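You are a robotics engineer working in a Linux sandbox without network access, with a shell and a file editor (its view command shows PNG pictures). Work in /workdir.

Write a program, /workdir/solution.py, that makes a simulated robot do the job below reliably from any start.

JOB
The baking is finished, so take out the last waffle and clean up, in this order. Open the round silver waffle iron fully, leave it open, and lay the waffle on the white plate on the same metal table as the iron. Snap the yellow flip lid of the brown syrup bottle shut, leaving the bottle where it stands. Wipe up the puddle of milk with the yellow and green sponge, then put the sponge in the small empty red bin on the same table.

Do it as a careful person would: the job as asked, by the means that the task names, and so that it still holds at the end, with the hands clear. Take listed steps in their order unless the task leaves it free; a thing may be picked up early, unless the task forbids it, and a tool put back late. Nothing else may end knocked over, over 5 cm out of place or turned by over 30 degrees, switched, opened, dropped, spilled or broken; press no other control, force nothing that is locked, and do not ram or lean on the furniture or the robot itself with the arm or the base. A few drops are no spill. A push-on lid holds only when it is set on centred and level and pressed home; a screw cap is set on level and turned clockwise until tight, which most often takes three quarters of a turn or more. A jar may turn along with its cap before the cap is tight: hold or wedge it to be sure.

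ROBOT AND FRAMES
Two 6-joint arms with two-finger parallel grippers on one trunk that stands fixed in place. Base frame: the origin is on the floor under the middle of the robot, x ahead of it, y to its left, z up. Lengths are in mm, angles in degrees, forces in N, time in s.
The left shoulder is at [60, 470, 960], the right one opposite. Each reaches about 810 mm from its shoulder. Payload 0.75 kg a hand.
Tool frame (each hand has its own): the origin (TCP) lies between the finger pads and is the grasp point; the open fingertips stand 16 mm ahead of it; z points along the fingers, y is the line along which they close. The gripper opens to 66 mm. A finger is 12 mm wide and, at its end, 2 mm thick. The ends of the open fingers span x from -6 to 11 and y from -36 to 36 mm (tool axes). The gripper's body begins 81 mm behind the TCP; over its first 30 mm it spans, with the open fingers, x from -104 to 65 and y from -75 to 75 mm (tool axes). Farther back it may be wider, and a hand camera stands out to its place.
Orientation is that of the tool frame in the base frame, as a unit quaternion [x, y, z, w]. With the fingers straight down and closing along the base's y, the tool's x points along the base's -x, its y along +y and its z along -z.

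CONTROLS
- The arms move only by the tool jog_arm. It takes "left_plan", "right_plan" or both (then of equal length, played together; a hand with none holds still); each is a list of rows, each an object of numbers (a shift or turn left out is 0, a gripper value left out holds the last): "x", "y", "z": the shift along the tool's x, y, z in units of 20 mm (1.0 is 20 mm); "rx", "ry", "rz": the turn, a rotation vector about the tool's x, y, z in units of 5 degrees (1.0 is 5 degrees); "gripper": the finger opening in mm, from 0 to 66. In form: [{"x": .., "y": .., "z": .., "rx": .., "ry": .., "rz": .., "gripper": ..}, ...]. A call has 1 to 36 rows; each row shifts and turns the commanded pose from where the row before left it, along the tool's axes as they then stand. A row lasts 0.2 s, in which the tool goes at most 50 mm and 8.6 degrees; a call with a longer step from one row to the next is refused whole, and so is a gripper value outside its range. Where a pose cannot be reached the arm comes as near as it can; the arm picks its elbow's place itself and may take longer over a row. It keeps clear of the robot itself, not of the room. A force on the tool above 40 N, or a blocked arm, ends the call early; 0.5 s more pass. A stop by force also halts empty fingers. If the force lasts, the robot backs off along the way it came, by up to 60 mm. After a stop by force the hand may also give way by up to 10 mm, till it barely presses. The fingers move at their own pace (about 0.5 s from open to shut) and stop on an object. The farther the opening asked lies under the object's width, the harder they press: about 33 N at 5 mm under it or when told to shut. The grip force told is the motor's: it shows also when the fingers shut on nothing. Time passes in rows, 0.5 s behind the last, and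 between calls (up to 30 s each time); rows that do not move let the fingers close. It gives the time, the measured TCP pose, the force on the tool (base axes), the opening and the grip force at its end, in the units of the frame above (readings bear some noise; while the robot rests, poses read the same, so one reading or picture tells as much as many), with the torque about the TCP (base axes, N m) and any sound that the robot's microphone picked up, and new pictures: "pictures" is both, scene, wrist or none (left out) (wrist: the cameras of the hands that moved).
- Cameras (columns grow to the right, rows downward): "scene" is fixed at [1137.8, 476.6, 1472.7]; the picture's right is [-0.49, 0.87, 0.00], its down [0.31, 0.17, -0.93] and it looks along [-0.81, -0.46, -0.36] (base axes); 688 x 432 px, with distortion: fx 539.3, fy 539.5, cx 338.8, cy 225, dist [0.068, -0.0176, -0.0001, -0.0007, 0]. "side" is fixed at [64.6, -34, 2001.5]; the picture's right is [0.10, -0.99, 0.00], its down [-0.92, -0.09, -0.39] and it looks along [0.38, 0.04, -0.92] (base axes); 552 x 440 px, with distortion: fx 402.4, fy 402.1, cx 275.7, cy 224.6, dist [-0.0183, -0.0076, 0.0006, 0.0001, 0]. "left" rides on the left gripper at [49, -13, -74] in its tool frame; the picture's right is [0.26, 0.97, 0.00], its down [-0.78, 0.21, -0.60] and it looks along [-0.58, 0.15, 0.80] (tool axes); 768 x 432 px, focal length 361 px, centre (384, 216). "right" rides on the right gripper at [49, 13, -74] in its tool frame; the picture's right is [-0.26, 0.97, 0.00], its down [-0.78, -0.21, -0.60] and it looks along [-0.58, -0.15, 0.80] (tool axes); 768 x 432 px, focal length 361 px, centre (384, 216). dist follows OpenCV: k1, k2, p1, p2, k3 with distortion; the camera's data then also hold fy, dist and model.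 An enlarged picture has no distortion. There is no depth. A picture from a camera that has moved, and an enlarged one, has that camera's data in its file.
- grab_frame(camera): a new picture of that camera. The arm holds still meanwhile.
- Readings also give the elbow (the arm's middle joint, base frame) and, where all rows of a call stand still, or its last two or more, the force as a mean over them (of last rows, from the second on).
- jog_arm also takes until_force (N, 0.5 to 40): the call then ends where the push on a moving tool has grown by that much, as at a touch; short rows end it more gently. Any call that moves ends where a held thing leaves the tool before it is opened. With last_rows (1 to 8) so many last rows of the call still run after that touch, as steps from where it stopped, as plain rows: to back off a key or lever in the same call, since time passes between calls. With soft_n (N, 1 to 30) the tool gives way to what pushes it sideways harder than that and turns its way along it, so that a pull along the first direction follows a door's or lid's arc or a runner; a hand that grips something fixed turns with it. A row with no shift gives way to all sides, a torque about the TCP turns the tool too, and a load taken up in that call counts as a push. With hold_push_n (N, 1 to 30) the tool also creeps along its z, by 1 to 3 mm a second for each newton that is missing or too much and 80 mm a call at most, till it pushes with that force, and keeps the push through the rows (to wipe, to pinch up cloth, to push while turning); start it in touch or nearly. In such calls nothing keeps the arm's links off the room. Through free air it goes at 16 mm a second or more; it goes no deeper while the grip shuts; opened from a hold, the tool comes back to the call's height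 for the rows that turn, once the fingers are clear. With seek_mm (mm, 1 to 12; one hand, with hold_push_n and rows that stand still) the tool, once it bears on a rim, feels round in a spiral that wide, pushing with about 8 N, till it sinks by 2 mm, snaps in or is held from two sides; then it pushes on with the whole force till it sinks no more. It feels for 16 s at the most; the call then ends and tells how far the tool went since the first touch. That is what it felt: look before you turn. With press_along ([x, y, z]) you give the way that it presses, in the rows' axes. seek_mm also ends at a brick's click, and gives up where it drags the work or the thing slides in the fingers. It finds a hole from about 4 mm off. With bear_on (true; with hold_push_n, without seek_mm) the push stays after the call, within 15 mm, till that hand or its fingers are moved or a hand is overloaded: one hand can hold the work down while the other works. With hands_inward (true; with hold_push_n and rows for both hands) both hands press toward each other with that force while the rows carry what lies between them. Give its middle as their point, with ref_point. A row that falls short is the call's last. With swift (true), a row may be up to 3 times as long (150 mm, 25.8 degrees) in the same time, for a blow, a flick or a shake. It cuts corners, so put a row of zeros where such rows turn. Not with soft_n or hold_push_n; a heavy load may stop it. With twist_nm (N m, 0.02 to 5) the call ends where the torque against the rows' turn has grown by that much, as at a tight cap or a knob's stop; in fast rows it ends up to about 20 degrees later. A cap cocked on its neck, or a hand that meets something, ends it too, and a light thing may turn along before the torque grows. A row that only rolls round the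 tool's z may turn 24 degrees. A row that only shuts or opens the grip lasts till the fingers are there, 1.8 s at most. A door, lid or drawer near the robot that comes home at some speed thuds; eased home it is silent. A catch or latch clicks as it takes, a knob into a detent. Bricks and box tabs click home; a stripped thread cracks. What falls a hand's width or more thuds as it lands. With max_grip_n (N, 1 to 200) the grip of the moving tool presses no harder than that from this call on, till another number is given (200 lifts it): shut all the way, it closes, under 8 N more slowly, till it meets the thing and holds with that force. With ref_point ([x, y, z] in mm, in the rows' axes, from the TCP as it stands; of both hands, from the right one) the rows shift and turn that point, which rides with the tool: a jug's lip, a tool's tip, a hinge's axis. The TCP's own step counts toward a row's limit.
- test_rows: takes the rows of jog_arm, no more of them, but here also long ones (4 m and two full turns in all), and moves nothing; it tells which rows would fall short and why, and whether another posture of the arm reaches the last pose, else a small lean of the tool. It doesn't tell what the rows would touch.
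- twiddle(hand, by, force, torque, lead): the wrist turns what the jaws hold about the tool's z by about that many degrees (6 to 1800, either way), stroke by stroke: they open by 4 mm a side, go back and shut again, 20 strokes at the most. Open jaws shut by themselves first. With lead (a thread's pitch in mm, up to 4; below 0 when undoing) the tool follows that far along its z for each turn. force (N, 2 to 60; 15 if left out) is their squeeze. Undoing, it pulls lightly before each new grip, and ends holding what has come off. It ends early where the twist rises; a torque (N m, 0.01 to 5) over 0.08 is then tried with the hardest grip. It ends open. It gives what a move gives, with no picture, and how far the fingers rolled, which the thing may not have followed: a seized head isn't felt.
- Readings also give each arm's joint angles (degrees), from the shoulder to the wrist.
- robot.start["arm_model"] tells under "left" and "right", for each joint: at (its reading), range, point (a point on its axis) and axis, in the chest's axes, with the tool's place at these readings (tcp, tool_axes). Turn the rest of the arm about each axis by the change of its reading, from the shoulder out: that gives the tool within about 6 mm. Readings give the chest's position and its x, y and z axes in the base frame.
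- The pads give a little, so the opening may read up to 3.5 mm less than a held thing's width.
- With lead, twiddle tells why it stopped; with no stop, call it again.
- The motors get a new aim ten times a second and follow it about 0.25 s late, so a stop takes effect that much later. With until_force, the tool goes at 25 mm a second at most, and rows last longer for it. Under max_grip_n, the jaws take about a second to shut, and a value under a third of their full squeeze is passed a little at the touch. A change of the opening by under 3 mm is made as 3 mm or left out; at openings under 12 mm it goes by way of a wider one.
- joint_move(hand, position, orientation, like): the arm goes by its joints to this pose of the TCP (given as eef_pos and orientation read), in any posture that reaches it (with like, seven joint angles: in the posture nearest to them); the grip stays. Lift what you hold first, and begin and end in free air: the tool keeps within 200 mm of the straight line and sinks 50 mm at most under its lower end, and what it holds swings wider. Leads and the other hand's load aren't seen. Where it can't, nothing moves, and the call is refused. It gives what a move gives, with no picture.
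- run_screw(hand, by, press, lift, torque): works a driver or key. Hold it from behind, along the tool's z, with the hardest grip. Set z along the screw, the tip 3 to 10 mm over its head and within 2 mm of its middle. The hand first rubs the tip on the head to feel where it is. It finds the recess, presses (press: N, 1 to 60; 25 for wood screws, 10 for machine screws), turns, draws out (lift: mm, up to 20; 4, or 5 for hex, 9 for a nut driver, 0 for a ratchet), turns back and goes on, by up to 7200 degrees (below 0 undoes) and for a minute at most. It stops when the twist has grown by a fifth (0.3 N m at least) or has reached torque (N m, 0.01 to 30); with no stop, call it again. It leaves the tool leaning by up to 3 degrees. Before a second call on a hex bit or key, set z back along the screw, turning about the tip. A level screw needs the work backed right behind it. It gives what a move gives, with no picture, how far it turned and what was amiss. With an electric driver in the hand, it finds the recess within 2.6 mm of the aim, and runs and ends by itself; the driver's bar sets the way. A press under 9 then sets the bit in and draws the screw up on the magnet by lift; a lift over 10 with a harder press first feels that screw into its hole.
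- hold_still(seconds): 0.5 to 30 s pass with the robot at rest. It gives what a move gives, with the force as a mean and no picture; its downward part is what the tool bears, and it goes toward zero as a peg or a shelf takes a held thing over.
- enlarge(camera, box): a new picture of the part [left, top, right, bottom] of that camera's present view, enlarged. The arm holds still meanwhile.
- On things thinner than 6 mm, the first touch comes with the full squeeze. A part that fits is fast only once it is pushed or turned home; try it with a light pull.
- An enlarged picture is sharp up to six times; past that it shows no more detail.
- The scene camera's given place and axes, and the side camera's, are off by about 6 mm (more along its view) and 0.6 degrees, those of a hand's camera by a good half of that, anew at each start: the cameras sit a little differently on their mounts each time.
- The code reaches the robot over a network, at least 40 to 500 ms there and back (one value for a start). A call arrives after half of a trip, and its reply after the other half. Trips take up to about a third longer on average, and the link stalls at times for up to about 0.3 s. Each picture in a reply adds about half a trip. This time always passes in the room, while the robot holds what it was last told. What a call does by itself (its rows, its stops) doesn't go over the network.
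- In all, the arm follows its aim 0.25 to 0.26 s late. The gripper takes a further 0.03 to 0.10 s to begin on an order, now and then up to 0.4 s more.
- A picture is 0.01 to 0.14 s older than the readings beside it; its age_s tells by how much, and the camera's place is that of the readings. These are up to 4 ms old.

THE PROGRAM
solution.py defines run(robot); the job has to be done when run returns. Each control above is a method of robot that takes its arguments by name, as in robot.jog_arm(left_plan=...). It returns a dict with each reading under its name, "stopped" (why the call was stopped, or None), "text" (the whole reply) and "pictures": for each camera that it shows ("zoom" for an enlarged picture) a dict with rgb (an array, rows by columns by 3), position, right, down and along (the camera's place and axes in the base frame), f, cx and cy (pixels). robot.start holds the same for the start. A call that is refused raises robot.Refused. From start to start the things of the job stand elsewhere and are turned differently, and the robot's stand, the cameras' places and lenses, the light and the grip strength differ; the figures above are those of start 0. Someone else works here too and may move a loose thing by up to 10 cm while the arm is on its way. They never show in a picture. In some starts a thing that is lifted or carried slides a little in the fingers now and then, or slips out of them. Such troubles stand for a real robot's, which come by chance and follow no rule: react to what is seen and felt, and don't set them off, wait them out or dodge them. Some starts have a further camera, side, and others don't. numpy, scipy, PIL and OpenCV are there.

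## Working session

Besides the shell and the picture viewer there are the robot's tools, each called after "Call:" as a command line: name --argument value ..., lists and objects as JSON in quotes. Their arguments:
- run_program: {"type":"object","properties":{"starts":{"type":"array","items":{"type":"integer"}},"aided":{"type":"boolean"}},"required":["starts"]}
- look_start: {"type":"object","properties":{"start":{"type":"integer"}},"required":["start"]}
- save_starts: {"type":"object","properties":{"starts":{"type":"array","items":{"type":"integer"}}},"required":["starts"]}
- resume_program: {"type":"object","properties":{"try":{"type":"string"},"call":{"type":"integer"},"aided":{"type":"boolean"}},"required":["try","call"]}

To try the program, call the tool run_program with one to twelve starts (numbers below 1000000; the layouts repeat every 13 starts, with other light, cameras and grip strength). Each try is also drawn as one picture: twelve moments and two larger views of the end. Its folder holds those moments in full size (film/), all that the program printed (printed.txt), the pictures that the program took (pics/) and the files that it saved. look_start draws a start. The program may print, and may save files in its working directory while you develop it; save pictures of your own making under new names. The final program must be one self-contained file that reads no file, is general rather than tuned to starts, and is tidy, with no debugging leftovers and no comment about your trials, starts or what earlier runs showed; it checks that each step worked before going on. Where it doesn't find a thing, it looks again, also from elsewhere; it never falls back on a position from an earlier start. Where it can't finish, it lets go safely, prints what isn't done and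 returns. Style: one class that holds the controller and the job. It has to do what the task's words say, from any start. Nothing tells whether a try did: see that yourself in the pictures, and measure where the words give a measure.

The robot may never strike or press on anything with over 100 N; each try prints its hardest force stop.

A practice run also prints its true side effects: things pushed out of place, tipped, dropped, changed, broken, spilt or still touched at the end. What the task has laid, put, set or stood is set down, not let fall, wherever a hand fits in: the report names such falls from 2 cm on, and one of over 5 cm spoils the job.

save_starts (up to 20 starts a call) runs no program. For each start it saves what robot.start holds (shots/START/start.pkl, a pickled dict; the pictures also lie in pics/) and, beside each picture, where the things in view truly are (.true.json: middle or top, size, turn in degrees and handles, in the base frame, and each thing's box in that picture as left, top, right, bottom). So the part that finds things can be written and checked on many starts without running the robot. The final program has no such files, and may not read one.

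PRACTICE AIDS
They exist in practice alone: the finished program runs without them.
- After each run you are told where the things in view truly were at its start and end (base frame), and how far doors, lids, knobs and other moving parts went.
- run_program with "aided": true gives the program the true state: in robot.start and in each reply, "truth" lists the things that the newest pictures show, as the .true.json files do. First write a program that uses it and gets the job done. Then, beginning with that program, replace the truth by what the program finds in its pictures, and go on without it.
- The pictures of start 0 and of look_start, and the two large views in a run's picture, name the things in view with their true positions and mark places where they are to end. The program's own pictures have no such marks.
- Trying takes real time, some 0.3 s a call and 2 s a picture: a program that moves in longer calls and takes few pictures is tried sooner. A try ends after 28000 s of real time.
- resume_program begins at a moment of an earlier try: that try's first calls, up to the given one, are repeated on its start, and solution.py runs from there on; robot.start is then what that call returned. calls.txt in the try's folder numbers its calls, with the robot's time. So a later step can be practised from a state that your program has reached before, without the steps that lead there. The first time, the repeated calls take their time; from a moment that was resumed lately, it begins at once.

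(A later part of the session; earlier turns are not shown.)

View /workdir/view/side_a.png

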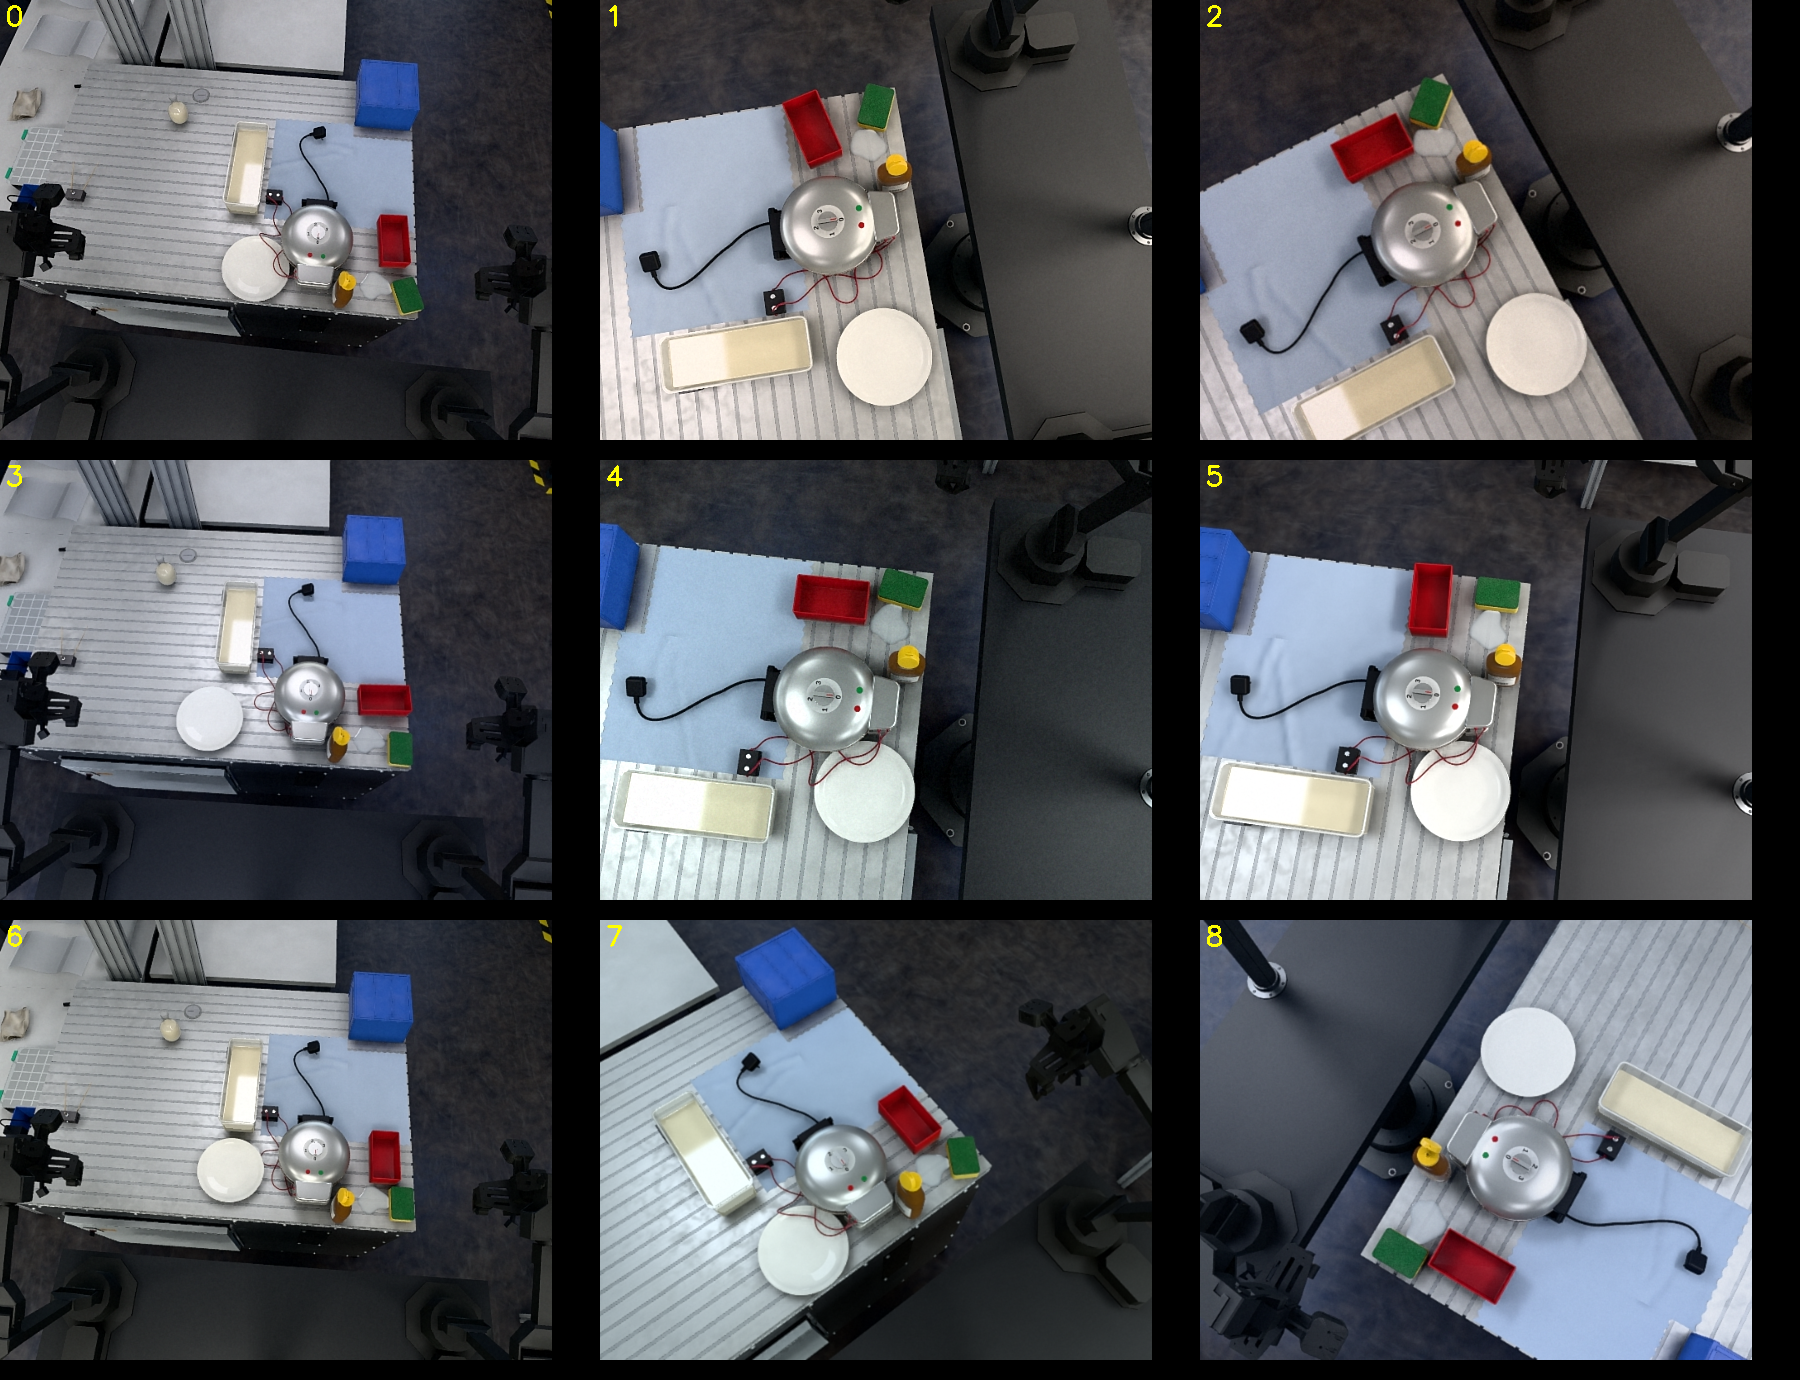

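View /workdir/view/scene_a.png

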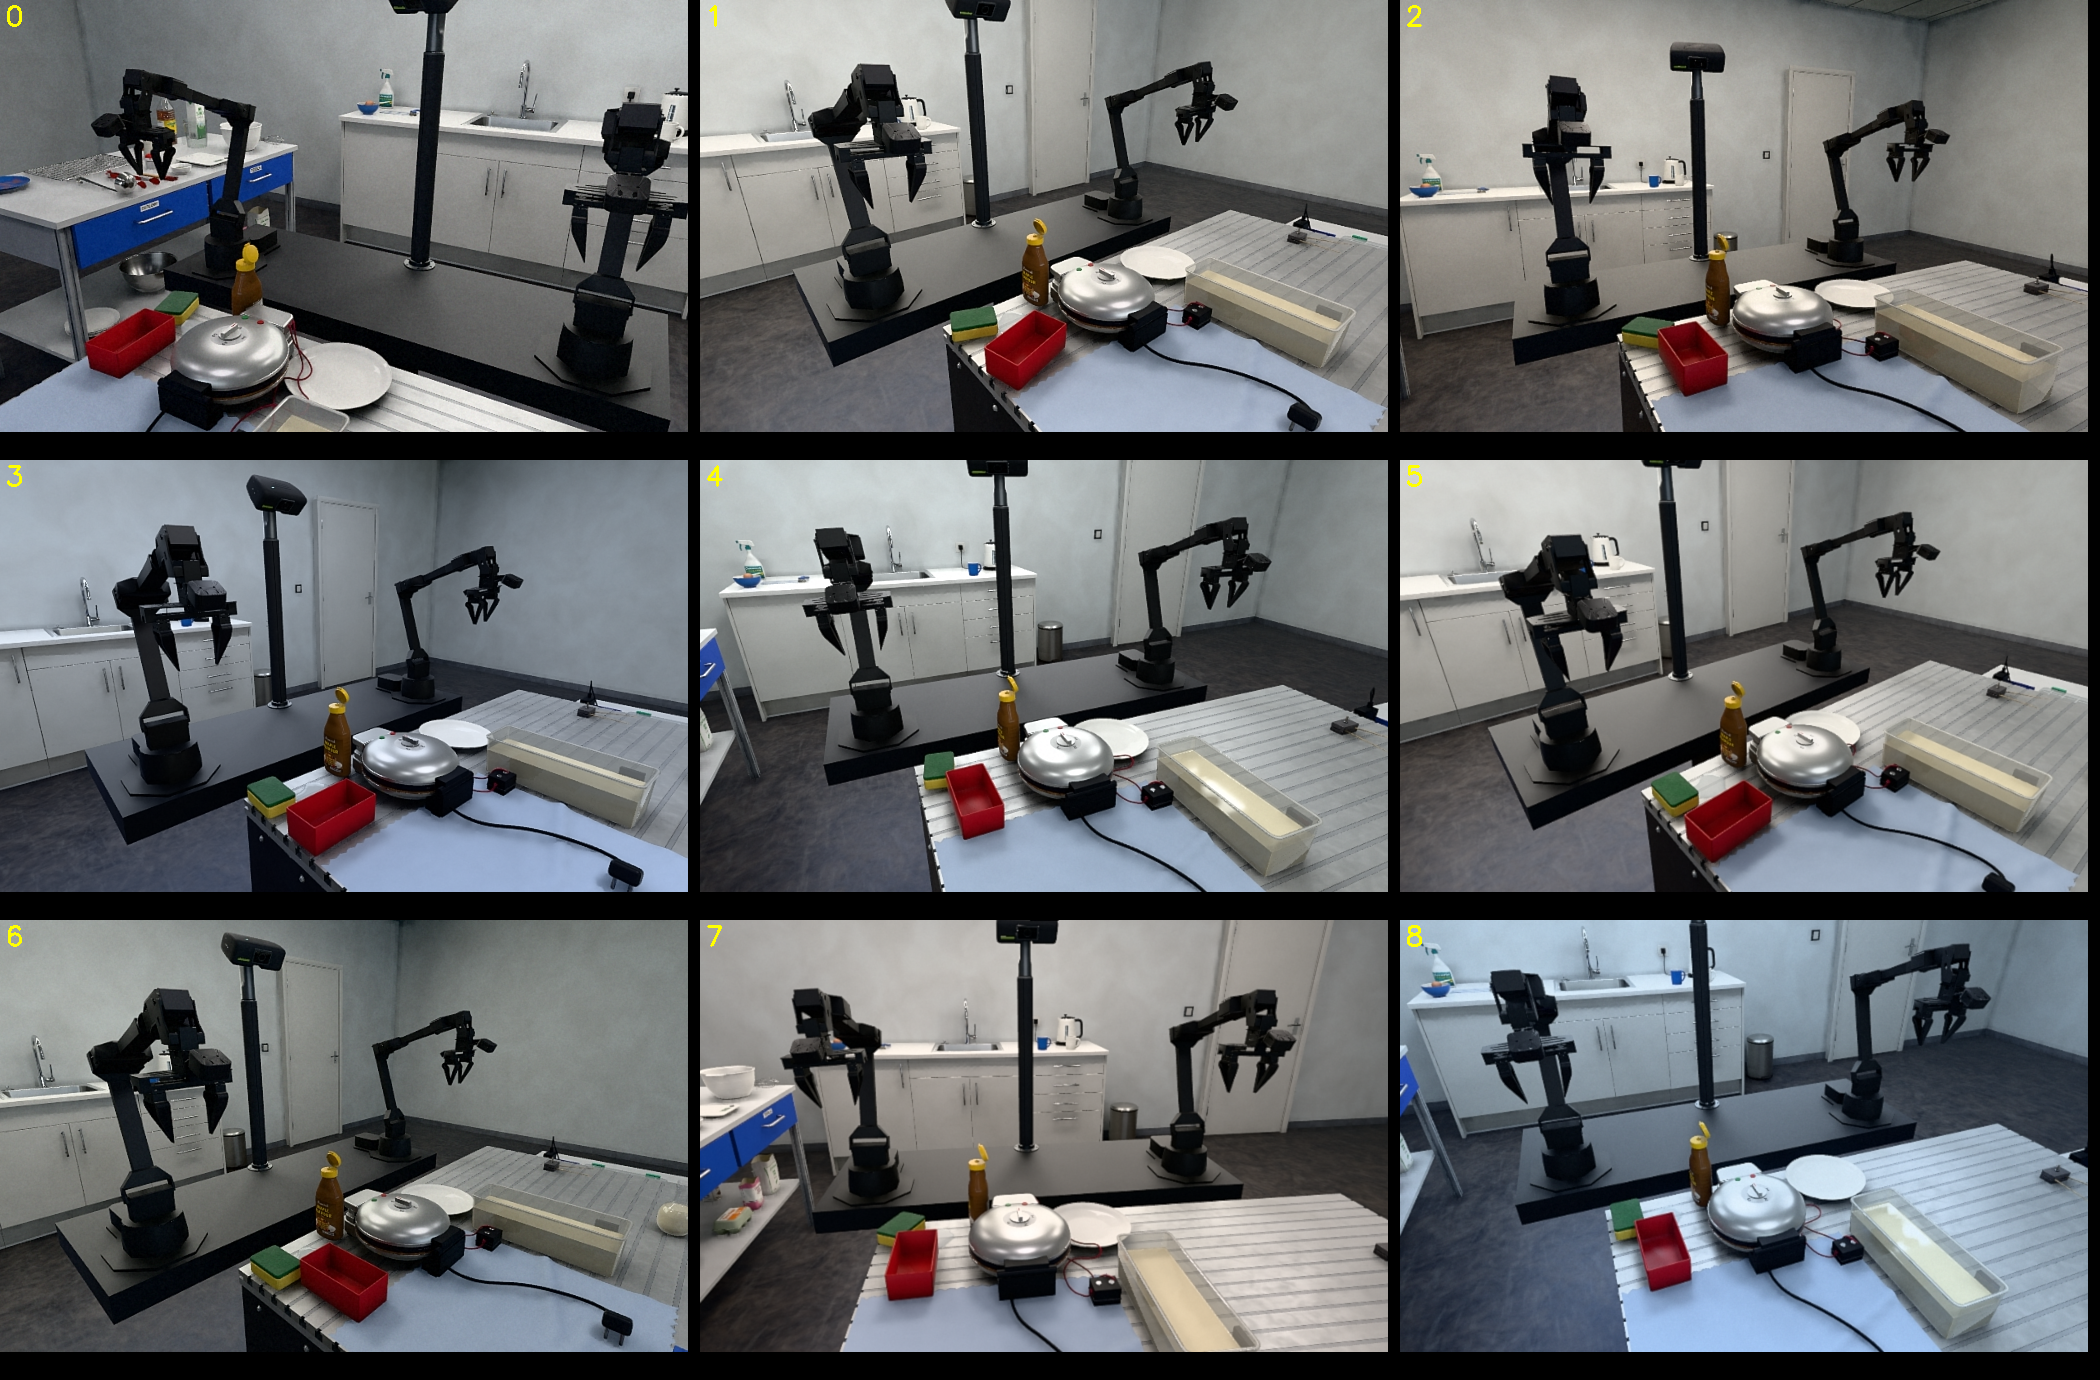

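Call:
save_starts --starts '[20,21,22,23,24,25,26,27,28,29,30,31,32,33,34,35,36,37,38,39]'

```text
shots/20: start.pkl, pics/000_scene.true.json, pics/000_right.true.json, pics/000_left.true.json, pics/000_side.true.json
shots/21: start.pkl, pics/000_scene.true.json, pics/000_right.true.json, pics/000_left.true.json, pics/000_side.true.json
shots/22: start.pkl, pics/000_scene.true.json, pics/000_right.true.json, pics/000_left.true.json, pics/000_side.true.json
shots/23: start.pkl, pics/000_scene.true.json, pics/000_right.true.json, pics/000_left.true.json, pics/000_side.true.json
shots/24: start.pkl, pics/000_scene.true.json, pics/000_right.true.json, pics/000_left.true.json, pics/000_side.true.json
shots/25: start.pkl, pics/000_scene.true.json, pics/000_right.true.json, pics/000_left.true.json, pics/000_side.true.json
shots/26: start.pkl, pics/000_scene.true.json, pics/000_right.true.json, pics/000_left.true.json, pics/000_side.true.json
shots/27: start.pkl, pics/000_scene.true.json, pics/000_right.true.json, pics/000_left.true.json, pics/000_side.true.json
shots/28: start.pkl, pics/000_scene.true.json, pics/000_right.true.json, pics/000_left.true.json, pics/000_side.true.json
shots/29: start.pkl, pics/000_scene.true.json, pics/000_right.true.json, pics/000_left.true.json, pics/000_side.true.json
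shots/30: start.pkl, pics/000_scene.true.json, pics/000_right.true.json, pics/000_left.true.json, pics/000_side.true.json
shots/31: start.pkl, pics/000_scene.true.json, pics/000_right.true.json, pics/000_left.true.json, pics/000_side.true.json
shots/32: start.pkl, pics/000_scene.true.json, pics/000_right.true.json, pics/000_left.true.json, pics/000_side.true.json
shots/33: start.pkl, pics/000_scene.true.json, pics/000_right.true.json, pics/000_left.true.json, pics/000_side.true.json
shots/34: start.pkl, pics/000_scene.true.json, pics/000_right.true.json, pics/000_left.true.json, pics/000_side.true.json
shots/35: start.pkl, pics/000_scene.true.json, pics/000_right.true.json, pics/000_left.true.json, pics/000_side.true.json
shots/36: start.pkl, pics/000_scene.true.json, pics/000_right.true.json, pics/000_left.true.json, pics/000_side.true.json
shots/37: start.pkl, pics/000_scene.true.json, pics/000_right.true.json, pics/000_left.true.json, pics/000_side.true.json
shots/38: start.pkl, pics/000_scene.true.json, pics/000_right.true.json, pics/000_left.true.json, pics/000_side.true.json
shots/39: start.pkl, pics/000_scene.true.json, pics/000_right.true.json, pics/000_left.true.json, pics/000_side.true.json
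```

Call:
save_starts --starts '[40,41,42,43,44,45,46,47,48,49,50,51,52,53,54,55,56,57,58,62]'

```text
shots/40: start.pkl, pics/000_scene.true.json, pics/000_right.true.json, pics/000_left.true.json, pics/000_side.true.json
shots/41: start.pkl, pics/000_scene.true.json, pics/000_right.true.json, pics/000_left.true.json, pics/000_side.true.json
shots/42: start.pkl, pics/000_scene.true.json, pics/000_right.true.json, pics/000_left.true.json, pics/000_side.true.json
shots/43: start.pkl, pics/000_scene.true.json, pics/000_right.true.json, pics/000_left.true.json, pics/000_side.true.json
shots/44: start.pkl, pics/000_scene.true.json, pics/000_right.true.json, pics/000_left.true.json, pics/000_side.true.json
shots/45: start.pkl, pics/000_scene.true.json, pics/000_right.true.json, pics/000_left.true.json, pics/000_side.true.json
shots/46: start.pkl, pics/000_scene.true.json, pics/000_right.true.json, pics/000_left.true.json, pics/000_side.true.json
shots/47: start.pkl, pics/000_scene.true.json, pics/000_right.true.json, pics/000_left.true.json, pics/000_side.true.json
shots/48: start.pkl, pics/000_scene.true.json, pics/000_right.true.json, pics/000_left.true.json, pics/000_side.true.json
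shots/49: start.pkl, pics/000_scene.true.json, pics/000_right.true.json, pics/000_left.true.json, pics/000_side.true.json
shots/50: start.pkl, pics/000_scene.true.json, pics/000_right.true.json, pics/000_left.true.json, pics/000_side.true.json
shots/51: start.pkl, pics/000_scene.true.json, pics/000_right.true.json, pics/000_left.true.json, pics/000_side.true.json
shots/52: start.pkl, pics/000_scene.true.json, pics/000_right.true.json, pics/000_left.true.json, pics/000_side.true.json
shots/53: start.pkl, pics/000_scene.true.json, pics/000_right.true.json, pics/000_left.true.json, pics/000_side.true.json
shots/54: start.pkl, pics/000_scene.true.json, pics/000_right.true.json, pics/000_left.true.json, pics/000_side.true.json
shots/55: start.pkl, pics/000_scene.true.json, pics/000_right.true.json, pics/000_left.true.json, pics/000_side.true.json
shots/56: start.pkl, pics/000_scene.true.json, pics/000_right.true.json, pics/000_left.true.json, pics/000_side.true.json
shots/57: start.pkl, pics/000_scene.true.json, pics/000_right.true.json, pics/000_left.true.json, pics/000_side.true.json
shots/58: start.pkl, pics/000_scene.true.json, pics/000_right.true.json, pics/000_left.true.json, pics/000_side.true.json
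shots/62: start.pkl, pics/000_scene.true.json, pics/000_right.true.json, pics/000_left.true.json, pics/000_side.true.json
```

```bash
cd /workdir && cat > dev/tab.py <<'E'
import pickle,json,glob,sys,os
import numpy as np
for s in sorted(int(x) for x in os.listdir('shots')):
    d=pickle.load(open(f'shots/{s}/start.pkl','rb'))
    th={}
    for f in glob.glob(f'shots/{s}/pics/*.true.json'):
        for t in json.load(open(f))['things']:
            t.pop('box',None); th[t['name']]=t
    P=d['pictures']
    print(s,s%13,'side' in P,P['scene']['position'].round(), P['side']['position'].round() if 'side' in P else '',th['waffle iron lid']['centre'][:2],th['side plate']['centre'][:2],th['maple flavour bottle']['centre'][:2],len(th))
E
python3 dev/tab.py | sed 's/\.0//g;s/\. / /g;s/  */ /g'
```

```text
0 0 True [1138 477 1473.] [ 65 -34 2002.] [480, -100] [395, 70] [340, -180] 7
1 1 True [1005 -692 1384.] [ 426 111 2073.] [480, -100] [419, 186] [340, -180] 7
2 2 True [1146 -543 1260.] [ 478 83 2050.] [480, -100] [392, 193] [340, -180] 7
3 3 True [ 985 -724 1310.] [ 71 -17 2013.] [480, -100] [414, 192] [340, -180] 7
4 4 True [1168 -442 1414.] [ 373 61 2052.] [480, -100] [395, 70] [340, -180] 7
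5 5 True [ 990 -680 1439.] [ 354 161 2060.] [480, -100] [395, 70] [340, -180] 7
6 6 True [ 918 -747 1317.] [ 94 -21 2000.] [480, -100] [439, 143] [340, -180] 7
7 7 True [1273 -178 1395.] [ 86 105 1990.] [480, -100] [395, 70] [340, -180] 7
8 8 True [1163 -390 1492.] [ 505 -288 2003.] [480, -100] [385, 133] [340, -180] 7
9 9 True [1252 217 1469.] [ 500 60 2063.] [480, -100] [423, 150] [340, -180] 7
10 10 True [1108 -607 1379.] [ 611 34 2065.] [480, -150] [374, 98] [340, -230] 9
11 11 True [1272 -265 1323.] [ 489 128 2043.] [480, -100] [416, 135] [340, -180] 7
12 12 True [1224 -343 1421.] [ 480 139 2050.] [480, -100] [427, 142] [340, -180] 7
13 0 True [ 884 730 1473.] [ 380 296 2019.] [480, -100] [395, 70] [340, -180] 7
14 1 True [ 790 -839 1357.] [ 484 57 2075.] [480, -100] [419, 186] [340, -180] 7
15 2 True [1140 -501 1393.] [ 126 119 2005.] [480, -100] [392, 193] [340, -180] 7
16 3 True [1319 85 1360.] [ 85 -113 2011.] [480, -100] [414, 192] [340, -180] 7
17 4 True [1237 -344 1351.] [ 408 -358 1983.] [480, -100] [395, 70] [340, -180] 7
18 5 True [1046 -587 1511.] [ 683 96 2030.] [480, -100] [395, 70] [340, -180] 7
19 6 True [ 797 -810 1344.] [ 70 4 1992.] [480, -100] [439, 143] [340, -180] 7
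20 7 True [1286 28 1412.] [ 364 156 2039.] [480, -100] [395, 70] [340, -180] 7
21 8 True [1189 -440 1353.] [ 616 99 2025.] [480, -100] [385, 133] [340, -180] 7
22 9 True [ 953 -709 1415.] [ 442 105 2063.] [480, -100] [423, 150] [340, -180] 7
23 10 True [1124 -572 1413.] [ 695 120 2036.] [480, -150] [374, 98] [340, -230] 9
24 11 True [ 913 -746 1341.] [ 342 95 2049.] [480, -100] [416, 135] [340, -180] 7
25 12 True [1054 -631 1361.] [ 654 78 2026.] [480, -100] [427, 142] [340, -180] 7
26 0 True [1333 21 1274.] [ 589 99 2044.] [480, -100] [395, 70] [340, -180] 7
27 1 True [1621 -76 1585.] [ 752 122 2006.] [480, -100] [419, 186] [340, -180] 7
28 2 True [1402 -692 1528.] [ 487 -268 2013.] [480, -100] [392, 193] [340, -180] 7
29 3 True [1297 -175 1391.] [ 340 104 2067.] [480, -100] [414, 192] [340, -180] 7
30 4 True [ 712 -794 1492.] [ 284 120 2039.] [480, -100] [395, 70] [340, -180] 7
31 5 True [1189 513 1270.] [ 703 138 2018.] [480, -100] [395, 70] [340, -180] 7
32 6 True [ 935 -717 1376.] [ 298 -274 2007.] [480, -100] [439, 143] [340, -180] 7
33 7 True [1220 -349 1394.] [ 104 -30 2002.] [480, -100] [395, 70] [340, -180] 7
34 8 True [-376 -376 1450.] [ 544 240 2013.] [480, -100] [385, 133] [340, -180] 7
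35 9 True [1310 12 1387.] [ 643 54 2037.] [480, -100] [423, 150] [340, -180] 7
36 10 True [-461 -295 1391.] [ 576 80 2069.] [480, -150] [374, 98] [340, -230] 9
37 11 True [1155 -503 1339.] [ 238 -297 1991.] [480, -100] [416, 135] [340, -180] 7
38 12 True [1273 162 1434.] [ 462 147 2050.] [480, -100] [427, 142] [340, -180] 7
39 0 True [1287 -290 1271.] [ 269 76 2054.] [480, -100] [395, 70] [340, -180] 7
40 1 True [ 828 -817 1367.] [ 618 60 2054.] [480, -100] [419, 186] [340, -180] 7
41 2 True [1384 -763 1434.] [ 154 72 2018.] [480, -100] [392, 193] [340, -180] 7
42 3 True [1094 631 1285.] [ 62 -121 2001.] [480, -100] [414, 192] [340, -180] 7
43 4 True [1265 65 1469.] [ 207 75 2030.] [480, -100] [395, 70] [340, -180] 7
44 5 True [ 1004 -1037 1632.] [ 367 85 2071.] [480, -100] [395, 70] [340, -180] 7
45 6 True [1576 252 1572.] [ 54 -33 1985.] [480, -100] [439, 143] [340, -180] 7
46 7 True [1299 203 1258.] [ 739 107 1985.] [480, -100] [395, 70] [340, -180] 7
47 8 True [1238 185 1489.] [ 220 153 2023.] [480, -100] [385, 133] [340, -180] 7
48 9 True [1300 -167 1365.] [ 326 116 2059.] [480, -100] [423, 150] [340, -180] 7
49 10 True [1097 -594 1432.] [ 720 -51 2034.] [480, -150] [374, 98] [340, -230] 9
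50 11 True [1274 -266 1312.] [ 356 96 2050.] [480, -100] [416, 135] [340, -180] 7
51 12 True [1288 -132 1405.] [ 428 146 2051.] [480, -100] [427, 142] [340, -180] 7
52 0 True [ 853 -752 1468.] [ 733 50 2007.] [480, -100] [395, 70] [340, -180] 7
53 1 True [ 932 -721 1455.] [ 471 240 2047.] [480, -100] [419, 186] [340, -180] 7
54 2 True [1270 114 1442.] [ 686 141 2001.] [480, -100] [392, 193] [340, -180] 7
55 3 True [1194 -383 1482.] [ 705 80 2023.] [480, -100] [414, 192] [340, -180] 7
56 4 True [1276 181 1392.] [ 53 -48 1983.] [480, -100] [395, 70] [340, -180] 7
57 5 True [ 963 742 1314.] [ 35 12 2000.] [480, -100] [395, 70] [340, -180] 7
58 6 True [1451 -556 1604.] [ 209 -311 1978.] [480, -100] [439, 143] [340, -180] 7
62 10 True [1222 -395 1449.] [ 313 78 2079.] [480, -150] [374, 98] [340, -230] 9
```

```bash
cd /workdir && cat > solution.py <<'E'
import numpy as np, cv2, pickle
from scipy.spatial.transform import Rotation as Rot
def proj(p,X):
    d=np.asarray(X,float)-p['position']
    z=d@p['along']; return np.array([p['cx']+p['f']*(d@p['right'])/z,p['cy']+p['f']*(d@p['down'])/z])
def run(robot):
    S=robot.start
    print(dir(robot))
    print(S.get('truth'))
    for cam in ('scene','side'):
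        p=S['pictures'][cam]
        for X,w in (([470,-100,900],200),([350,-100,900],80),([340,-175,1020],50),([370,-290,860],110)):
            c=proj(p,X); r=w*p['f']/np.linalg.norm(np.array(X)-p['position'])
            o=robot.enlarge(camera=cam,box=[int(c[0]-r),int(c[1]-r*.75),int(c[0]+r),int(c[1]+r*.75)])
            z=o['pictures']['zoom']
            print({k:(v if k!='rgb' else v.shape) for k,v in z.items()})
    print(o['text']); print(o.keys())
E
```

```text
(no output)
```

Call:
run_program --starts '[34,14]' --aided true

```text
start 34: the program ran to its end; ended at 1 s after 8 calls; force stops 0; side effects: sponge was laid on the spill, not wiped over it; picture: runs/004_start34/film.png
truly, at the start (base frame, mm): waffle iron lid middle [480.0, -100.0, 925.0], turned to -0.0 degrees (shut 0.0, open 100.0); side plate middle [385.0, 133.0, 860.0], turned -84.0 degrees; maple flavour bottle flip lid middle [340.0, -164.0, 1037.0], turned to 70.0 degrees (shut 0.0, open 150.0); sponge middle [370.0, -360.0, 866.0]; red bin top [505.0, -310.0, 854.0], turned -90.0 degrees; maple flavour bottle middle [340.0, -180.0, 933.0], turned 0.0 degrees; small bin middle [505.0, -310.0, 878.0], turned -90.0 degrees
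truly, at the end (base frame, mm): waffle iron lid middle [480.0, -100.0, 925.0], turned to -0.0 degrees (shut 0.0, open 100.0); side plate middle [385.0, 133.0, 860.0], turned -84.0 degrees; maple flavour bottle flip lid middle [340.0, -164.0, 1037.0], turned to 70.0 degrees (shut 0.0, open 150.0); sponge middle [370.0, -360.0, 866.0]; red bin top [505.0, -310.0, 854.0], turned -90.0 degrees; maple flavour bottle middle [340.0, -180.0, 933.0], turned 0.0 degrees; small bin middle [505.0, -310.0, 878.0], turned -90.0 degrees
truly, parts that move: waffle iron lid turns from 0 (shut) to 100 (open) degrees: -0 at the start, -0 to -0 on the way, -0 at the end; maple flavour bottle flip lid turns from 0 (shut) to 150 (open) degrees: 70 at the start, 70 to 70 on the way, 70 at the end
}, {'name': 'maple flavour bottle', 'centre': [340.0, -180.0, 933.0], 'size': [72.0, 46.0, 166.0], 'yaw': 0.0, 'tilt': 0, 'foot_top_z': [850.0, 1016.0]}, {'name': 'small bin', 'centre': [505.0, -310.0, 878.0], 'size': [82.0, 150.0, 56.0], 'yaw': -90.0, 'tilt': 0, 'foot_top_z': [850.0, 907.0]}]
{'position': array([-375.8, -376.5, 1450.5]), 'right': array([ 0.4555, -0.8902,  0.    ]), 'down': array([-0.3432, -0.1756, -0.9227]), 'along': array([ 0.8214,  0.4203, -0.3855]), 'f': 1525.5, 'cx': 139.6, 'cy': -32.2, 'age_s': 0.054, 'rgb': (433, 688, 3)}
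{'position': array([-375.8, -376.5, 1450.5]), 'right': array([ 0.4555, -0.8902,  0.    ]), 'down': array([-0.3432, -0.1756, -0.9227]), 'along': array([ 0.8214,  0.4203, -0.3855]), 'f': 3438.6, 'cx': 34.0, 'cy': -558.9, 'age_s': 0.05, 'rgb': (433, 688, 3)}
{'position': array([-375.8, -376.5, 1450.5]), 'right': array([ 0.4555, -0.8902,  0.    ]), 'down': array([-0.3432, -0.1756, -0.9227]), 'along': array([ 0.8214,  0.4203, -0.3855]), 'f': 4881.4, 'cx': -497.9, 'cy': -452.8, 'age_s': 0.076, 'rgb': (433, 688, 3)}
{'position': array([-375.8, -376.5, 1450.5]), 'right': array([ 0.4555, -0.8902,  0.    ]), 'down': array([-0.3432, -0.1756, -0.9227]), 'along': array([ 0.8214,  0.4203, -0.3855]), 'f': 2519.7, 'cx': -397.9, 'cy': -558.2, 'age_s': 0.072, 'rgb': (433, 688, 3)}
{'position': array([ 543.9,  239.5, 2012.9]), 'right': array([-0.9234,  0.3838,  0.    ]), 'down': array([ 0.3617,  0.8703, -0.3344]), 'along': array([-0.1283, -0.3088, -0.9424]), 'f': 1601.3, 'cx': 362.6, 'cy': 153.3, 'age_s': 0.091, 'rgb': (443, 552, 3)}
{'position': array([ 543.9,  239.5, 2012.9]), 'right': array([-0.9234,  0.3838,  0.    ]), 'down': array([ 0.3617,  0.8703, -0.3344]), 'along': array([-0.1283, -0.3088, -0.9424]), 'f': 4096.4, 'cx': 109.7, 'cy': 201.1, 'age_s': 0.097, 'rgb': (443, 552, 3)}
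{'position': array([ 543.9,  239.5, 2012.9]), 'right': array([-0.9234,  0.3838,  0.    ]), 'down': array([ 0.3617,  0.8703, -0.3344]), 'along': array([-0.1283, -0.3088, -0.9424]), 'f': 6000.0, 'cx': 119.3, 'cy': 790.3, 'age_s': 0.093, 'rgb': (443, 552, 3)}
{'position': array([ 543.9,  239.5, 2012.9]), 'right': array([-0.9234,  0.3838,  0.    ]), 'down': array([ 0.3617,  0.8703, -0.3344]), 'along': array([-0.1283, -0.3088, -0.9424]), 'f': 3203.9, 'cx': 386.5, 'cy': 572.0, 'age_s': 0.11, 'rgb': (443, 552, 3)}
5.46 times; it has an f, cx and cy of its own
dict_keys(['stopped', 'text', '5.46 times; it has an f, cx and cy of its own', 'truth', 'pictures'])

start 14: the program ran to its end; ended at 4 s after 8 calls; force stops 0; side effects: sponge was laid on the spill, not wiped over it; picture: runs/004_start14/film.png
truly, at the start (base frame, mm): waffle iron lid middle [480.0, -100.0, 925.0], turned to -0.0 degrees (shut 0.0, open 100.0); side plate middle [419.0, 186.0, 860.0], turned 0.0 degrees; maple flavour bottle flip lid middle [340.0, -164.0, 1037.0], turned to 70.0 degrees (shut 0.0, open 150.0); sponge middle [351.0, -355.0, 866.0]; red bin top [497.0, -321.0, 854.0], turned -166.0 degrees; maple flavour bottle middle [340.0, -180.0, 933.0], turned 0.0 degrees; small bin middle [497.0, -321.0, 878.0], turned -166.0 degrees
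truly, at the end (base frame, mm): waffle iron lid middle [480.0, -100.0, 925.0], turned to -0.0 degrees (shut 0.0, open 100.0); side plate middle [419.0, 186.0, 860.0], turned 0.0 degrees; maple flavour bottle flip lid middle [340.0, -164.0, 1037.0], turned to 70.0 degrees (shut 0.0, open 150.0); sponge middle [351.0, -355.0, 866.0]; red bin top [497.0, -321.0, 854.0], turned -166.0 degrees; maple flavour bottle middle [340.0, -180.0, 933.0], turned 0.0 degrees; small bin middle [497.0, -321.0, 878.0], turned -166.0 degrees
truly, parts that move: waffle iron lid turns from 0 (shut) to 100 (open) degrees: -0 at the start, -0 to -0 on the way, -0 at the end; maple flavour bottle flip lid turns from 0 (shut) to 150 (open) degrees: 70 at the start, 70 to 70 on the way, 70 at the end
], 'yaw': -166.0}, {'name': 'maple flavour bottle', 'centre': [340.0, -180.0, 933.0], 'size': [72.0, 46.0, 166.0], 'yaw': 0.0, 'tilt': 0, 'foot_top_z': [850.0, 1016.0]}, {'name': 'small bin', 'centre': [497.0, -321.0, 878.0], 'size': [82.0, 150.0, 56.0], 'yaw': -166.0, 'tilt': 0, 'foot_top_z': [850.0, 906.0]}]
{'position': array([ 790.1, -838.6, 1357.3]), 'right': array([0.8518, 0.5238, 0.    ]), 'down': array([ 0.1855, -0.3017, -0.9352]), 'along': array([-0.4899,  0.7966, -0.3541]), 'f': 1345.3, 'cx': 178.3, 'cy': 3.4, 'age_s': 0.08, 'rgb': (433, 688, 3)}
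{'position': array([ 790.1, -838.6, 1357.3]), 'right': array([0.8518, 0.5238, 0.    ]), 'down': array([ 0.1855, -0.3017, -0.9352]), 'along': array([-0.4899,  0.7966, -0.3541]), 'f': 3481.4, 'cx': 305.1, 'cy': -222.3, 'age_s': 0.089, 'rgb': (433, 688, 3)}
{'position': array([ 790.1, -838.6, 1357.3]), 'right': array([0.8518, 0.5238, 0.    ]), 'down': array([ 0.1855, -0.3017, -0.9352]), 'along': array([-0.4899,  0.7966, -0.3541]), 'f': 5093.6, 'cx': 564.3, 'cy': 40.7, 'age_s': 0.088, 'rgb': (433, 688, 3)}
{'position': array([ 790.1, -838.6, 1357.3]), 'right': array([0.8518, 0.5238, 0.    ]), 'down': array([ 0.1855, -0.3017, -0.9352]), 'along': array([-0.4899,  0.7966, -0.3541]), 'f': 2256.8, 'cx': 539.5, 'cy': -387.9, 'age_s': 0.09, 'rgb': (433, 688, 3)}
{'position': array([ 483.6,   56.6, 2075. ]), 'right': array([-0.8197,  0.5728,  0.    ]), 'down': array([ 0.5676,  0.8123, -0.1339]), 'along': array([-0.0767, -0.1098, -0.991 ]), 'f': 1633.4, 'cx': 386.6, 'cy': 192.4, 'age_s': 0.096, 'rgb': (443, 552, 3)}
{'position': array([ 483.6,   56.6, 2075. ]), 'right': array([-0.8197,  0.5728,  0.    ]), 'down': array([ 0.5676,  0.8123, -0.1339]), 'along': array([-0.0767, -0.1098, -0.991 ]), 'f': 4148.4, 'cx': 210.0, 'cy': 384.9, 'age_s': 0.072, 'rgb': (443, 552, 3)}
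{'position': array([ 483.6,   56.6, 2075. ]), 'right': array([-0.8197,  0.5728,  0.    ]), 'down': array([ 0.5676,  0.8123, -0.1339]), 'along': array([-0.0767, -0.1098, -0.991 ]), 'f': 5990.8, 'cx': 365.1, 'cy': 938.2, 'age_s': 0.094, 'rgb': (443, 552, 3)}
{'position': array([ 483.6,   56.6, 2075. ]), 'right': array([-0.8197,  0.5728,  0.    ]), 'down': array([ 0.5676,  0.8123, -0.1339]), 'along': array([-0.0767, -0.1098, -0.991 ]), 'f': 3167.6, 'cx': 544.8, 'cy': 690.0, 'age_s': 0.073, 'rgb': (443, 552, 3)}
5.40 times; it has an f, cx and cy of its own
dict_keys(['stopped', 'text', '5.40 times; it has an f, cx and cy of its own', 'truth', 'pictures'])
```

```bash
cd /workdir && ls runs/004_start34 runs/004_start34/pics; cat runs/004_start34/calls.txt | head -3; cat > dev/m.py <<'E'
import sys,cv2,numpy as np,os
# m.py out cols width files...
out,cols,W=sys.argv[1],int(sys.argv[2]),int(sys.argv[3])
ims=[]
for f in sys.argv[4:]:
    im=cv2.imread(f); s=W/im.shape[1]; im=cv2.resize(im,(W,int(im.shape[0]*s)),interpolation=cv2.INTER_AREA if s<1 else cv2.INTER_CUBIC)
    cv2.putText(im,'/'.join(f.replace('/pics','').replace('runs/','').split('/')[-2:])[:-4],(3,14),0,0.45,(0,255,255),1); ims.append(im)
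rows=[]
for i in range(0,len(ims),cols):
    r=ims[i:i+cols]; H=max(x.shape[0] for x in r); c=np.zeros((H,W*cols,3),np.uint8)
    for j,x in enumerate(r): c[:x.shape[0],j*W:(j+1)*W]=x
    rows.append(c)
cv2.imwrite(out,np.vstack(rows))
E
python3 dev/m.py view/a.png 3 600 runs/004_start34/pics/*zoom*.png runs/004_start14/pics/00[1-4]*zoom*.png
```

```text
runs/004_start34:
calls.txt
film
film.png
pics
printed.txt
solution.py

runs/004_start34/pics:
000_left.json
000_left.png
000_right.json
000_right.png
000_scene.json
000_scene.png
000_side.json
000_side.png
001_zoom.json
001_zoom.png
002_zoom.json
002_zoom.png
003_zoom.json
003_zoom.png
004_zoom.json
004_zoom.png
005_zoom.json
005_zoom.png
006_zoom.json
006_zoom.png
007_zoom.json
007_zoom.png
008_zoom.json
008_zoom.png
1 0.1 s enlarge
2 0.2 s enlarge
3 0.4 s enlarge
```

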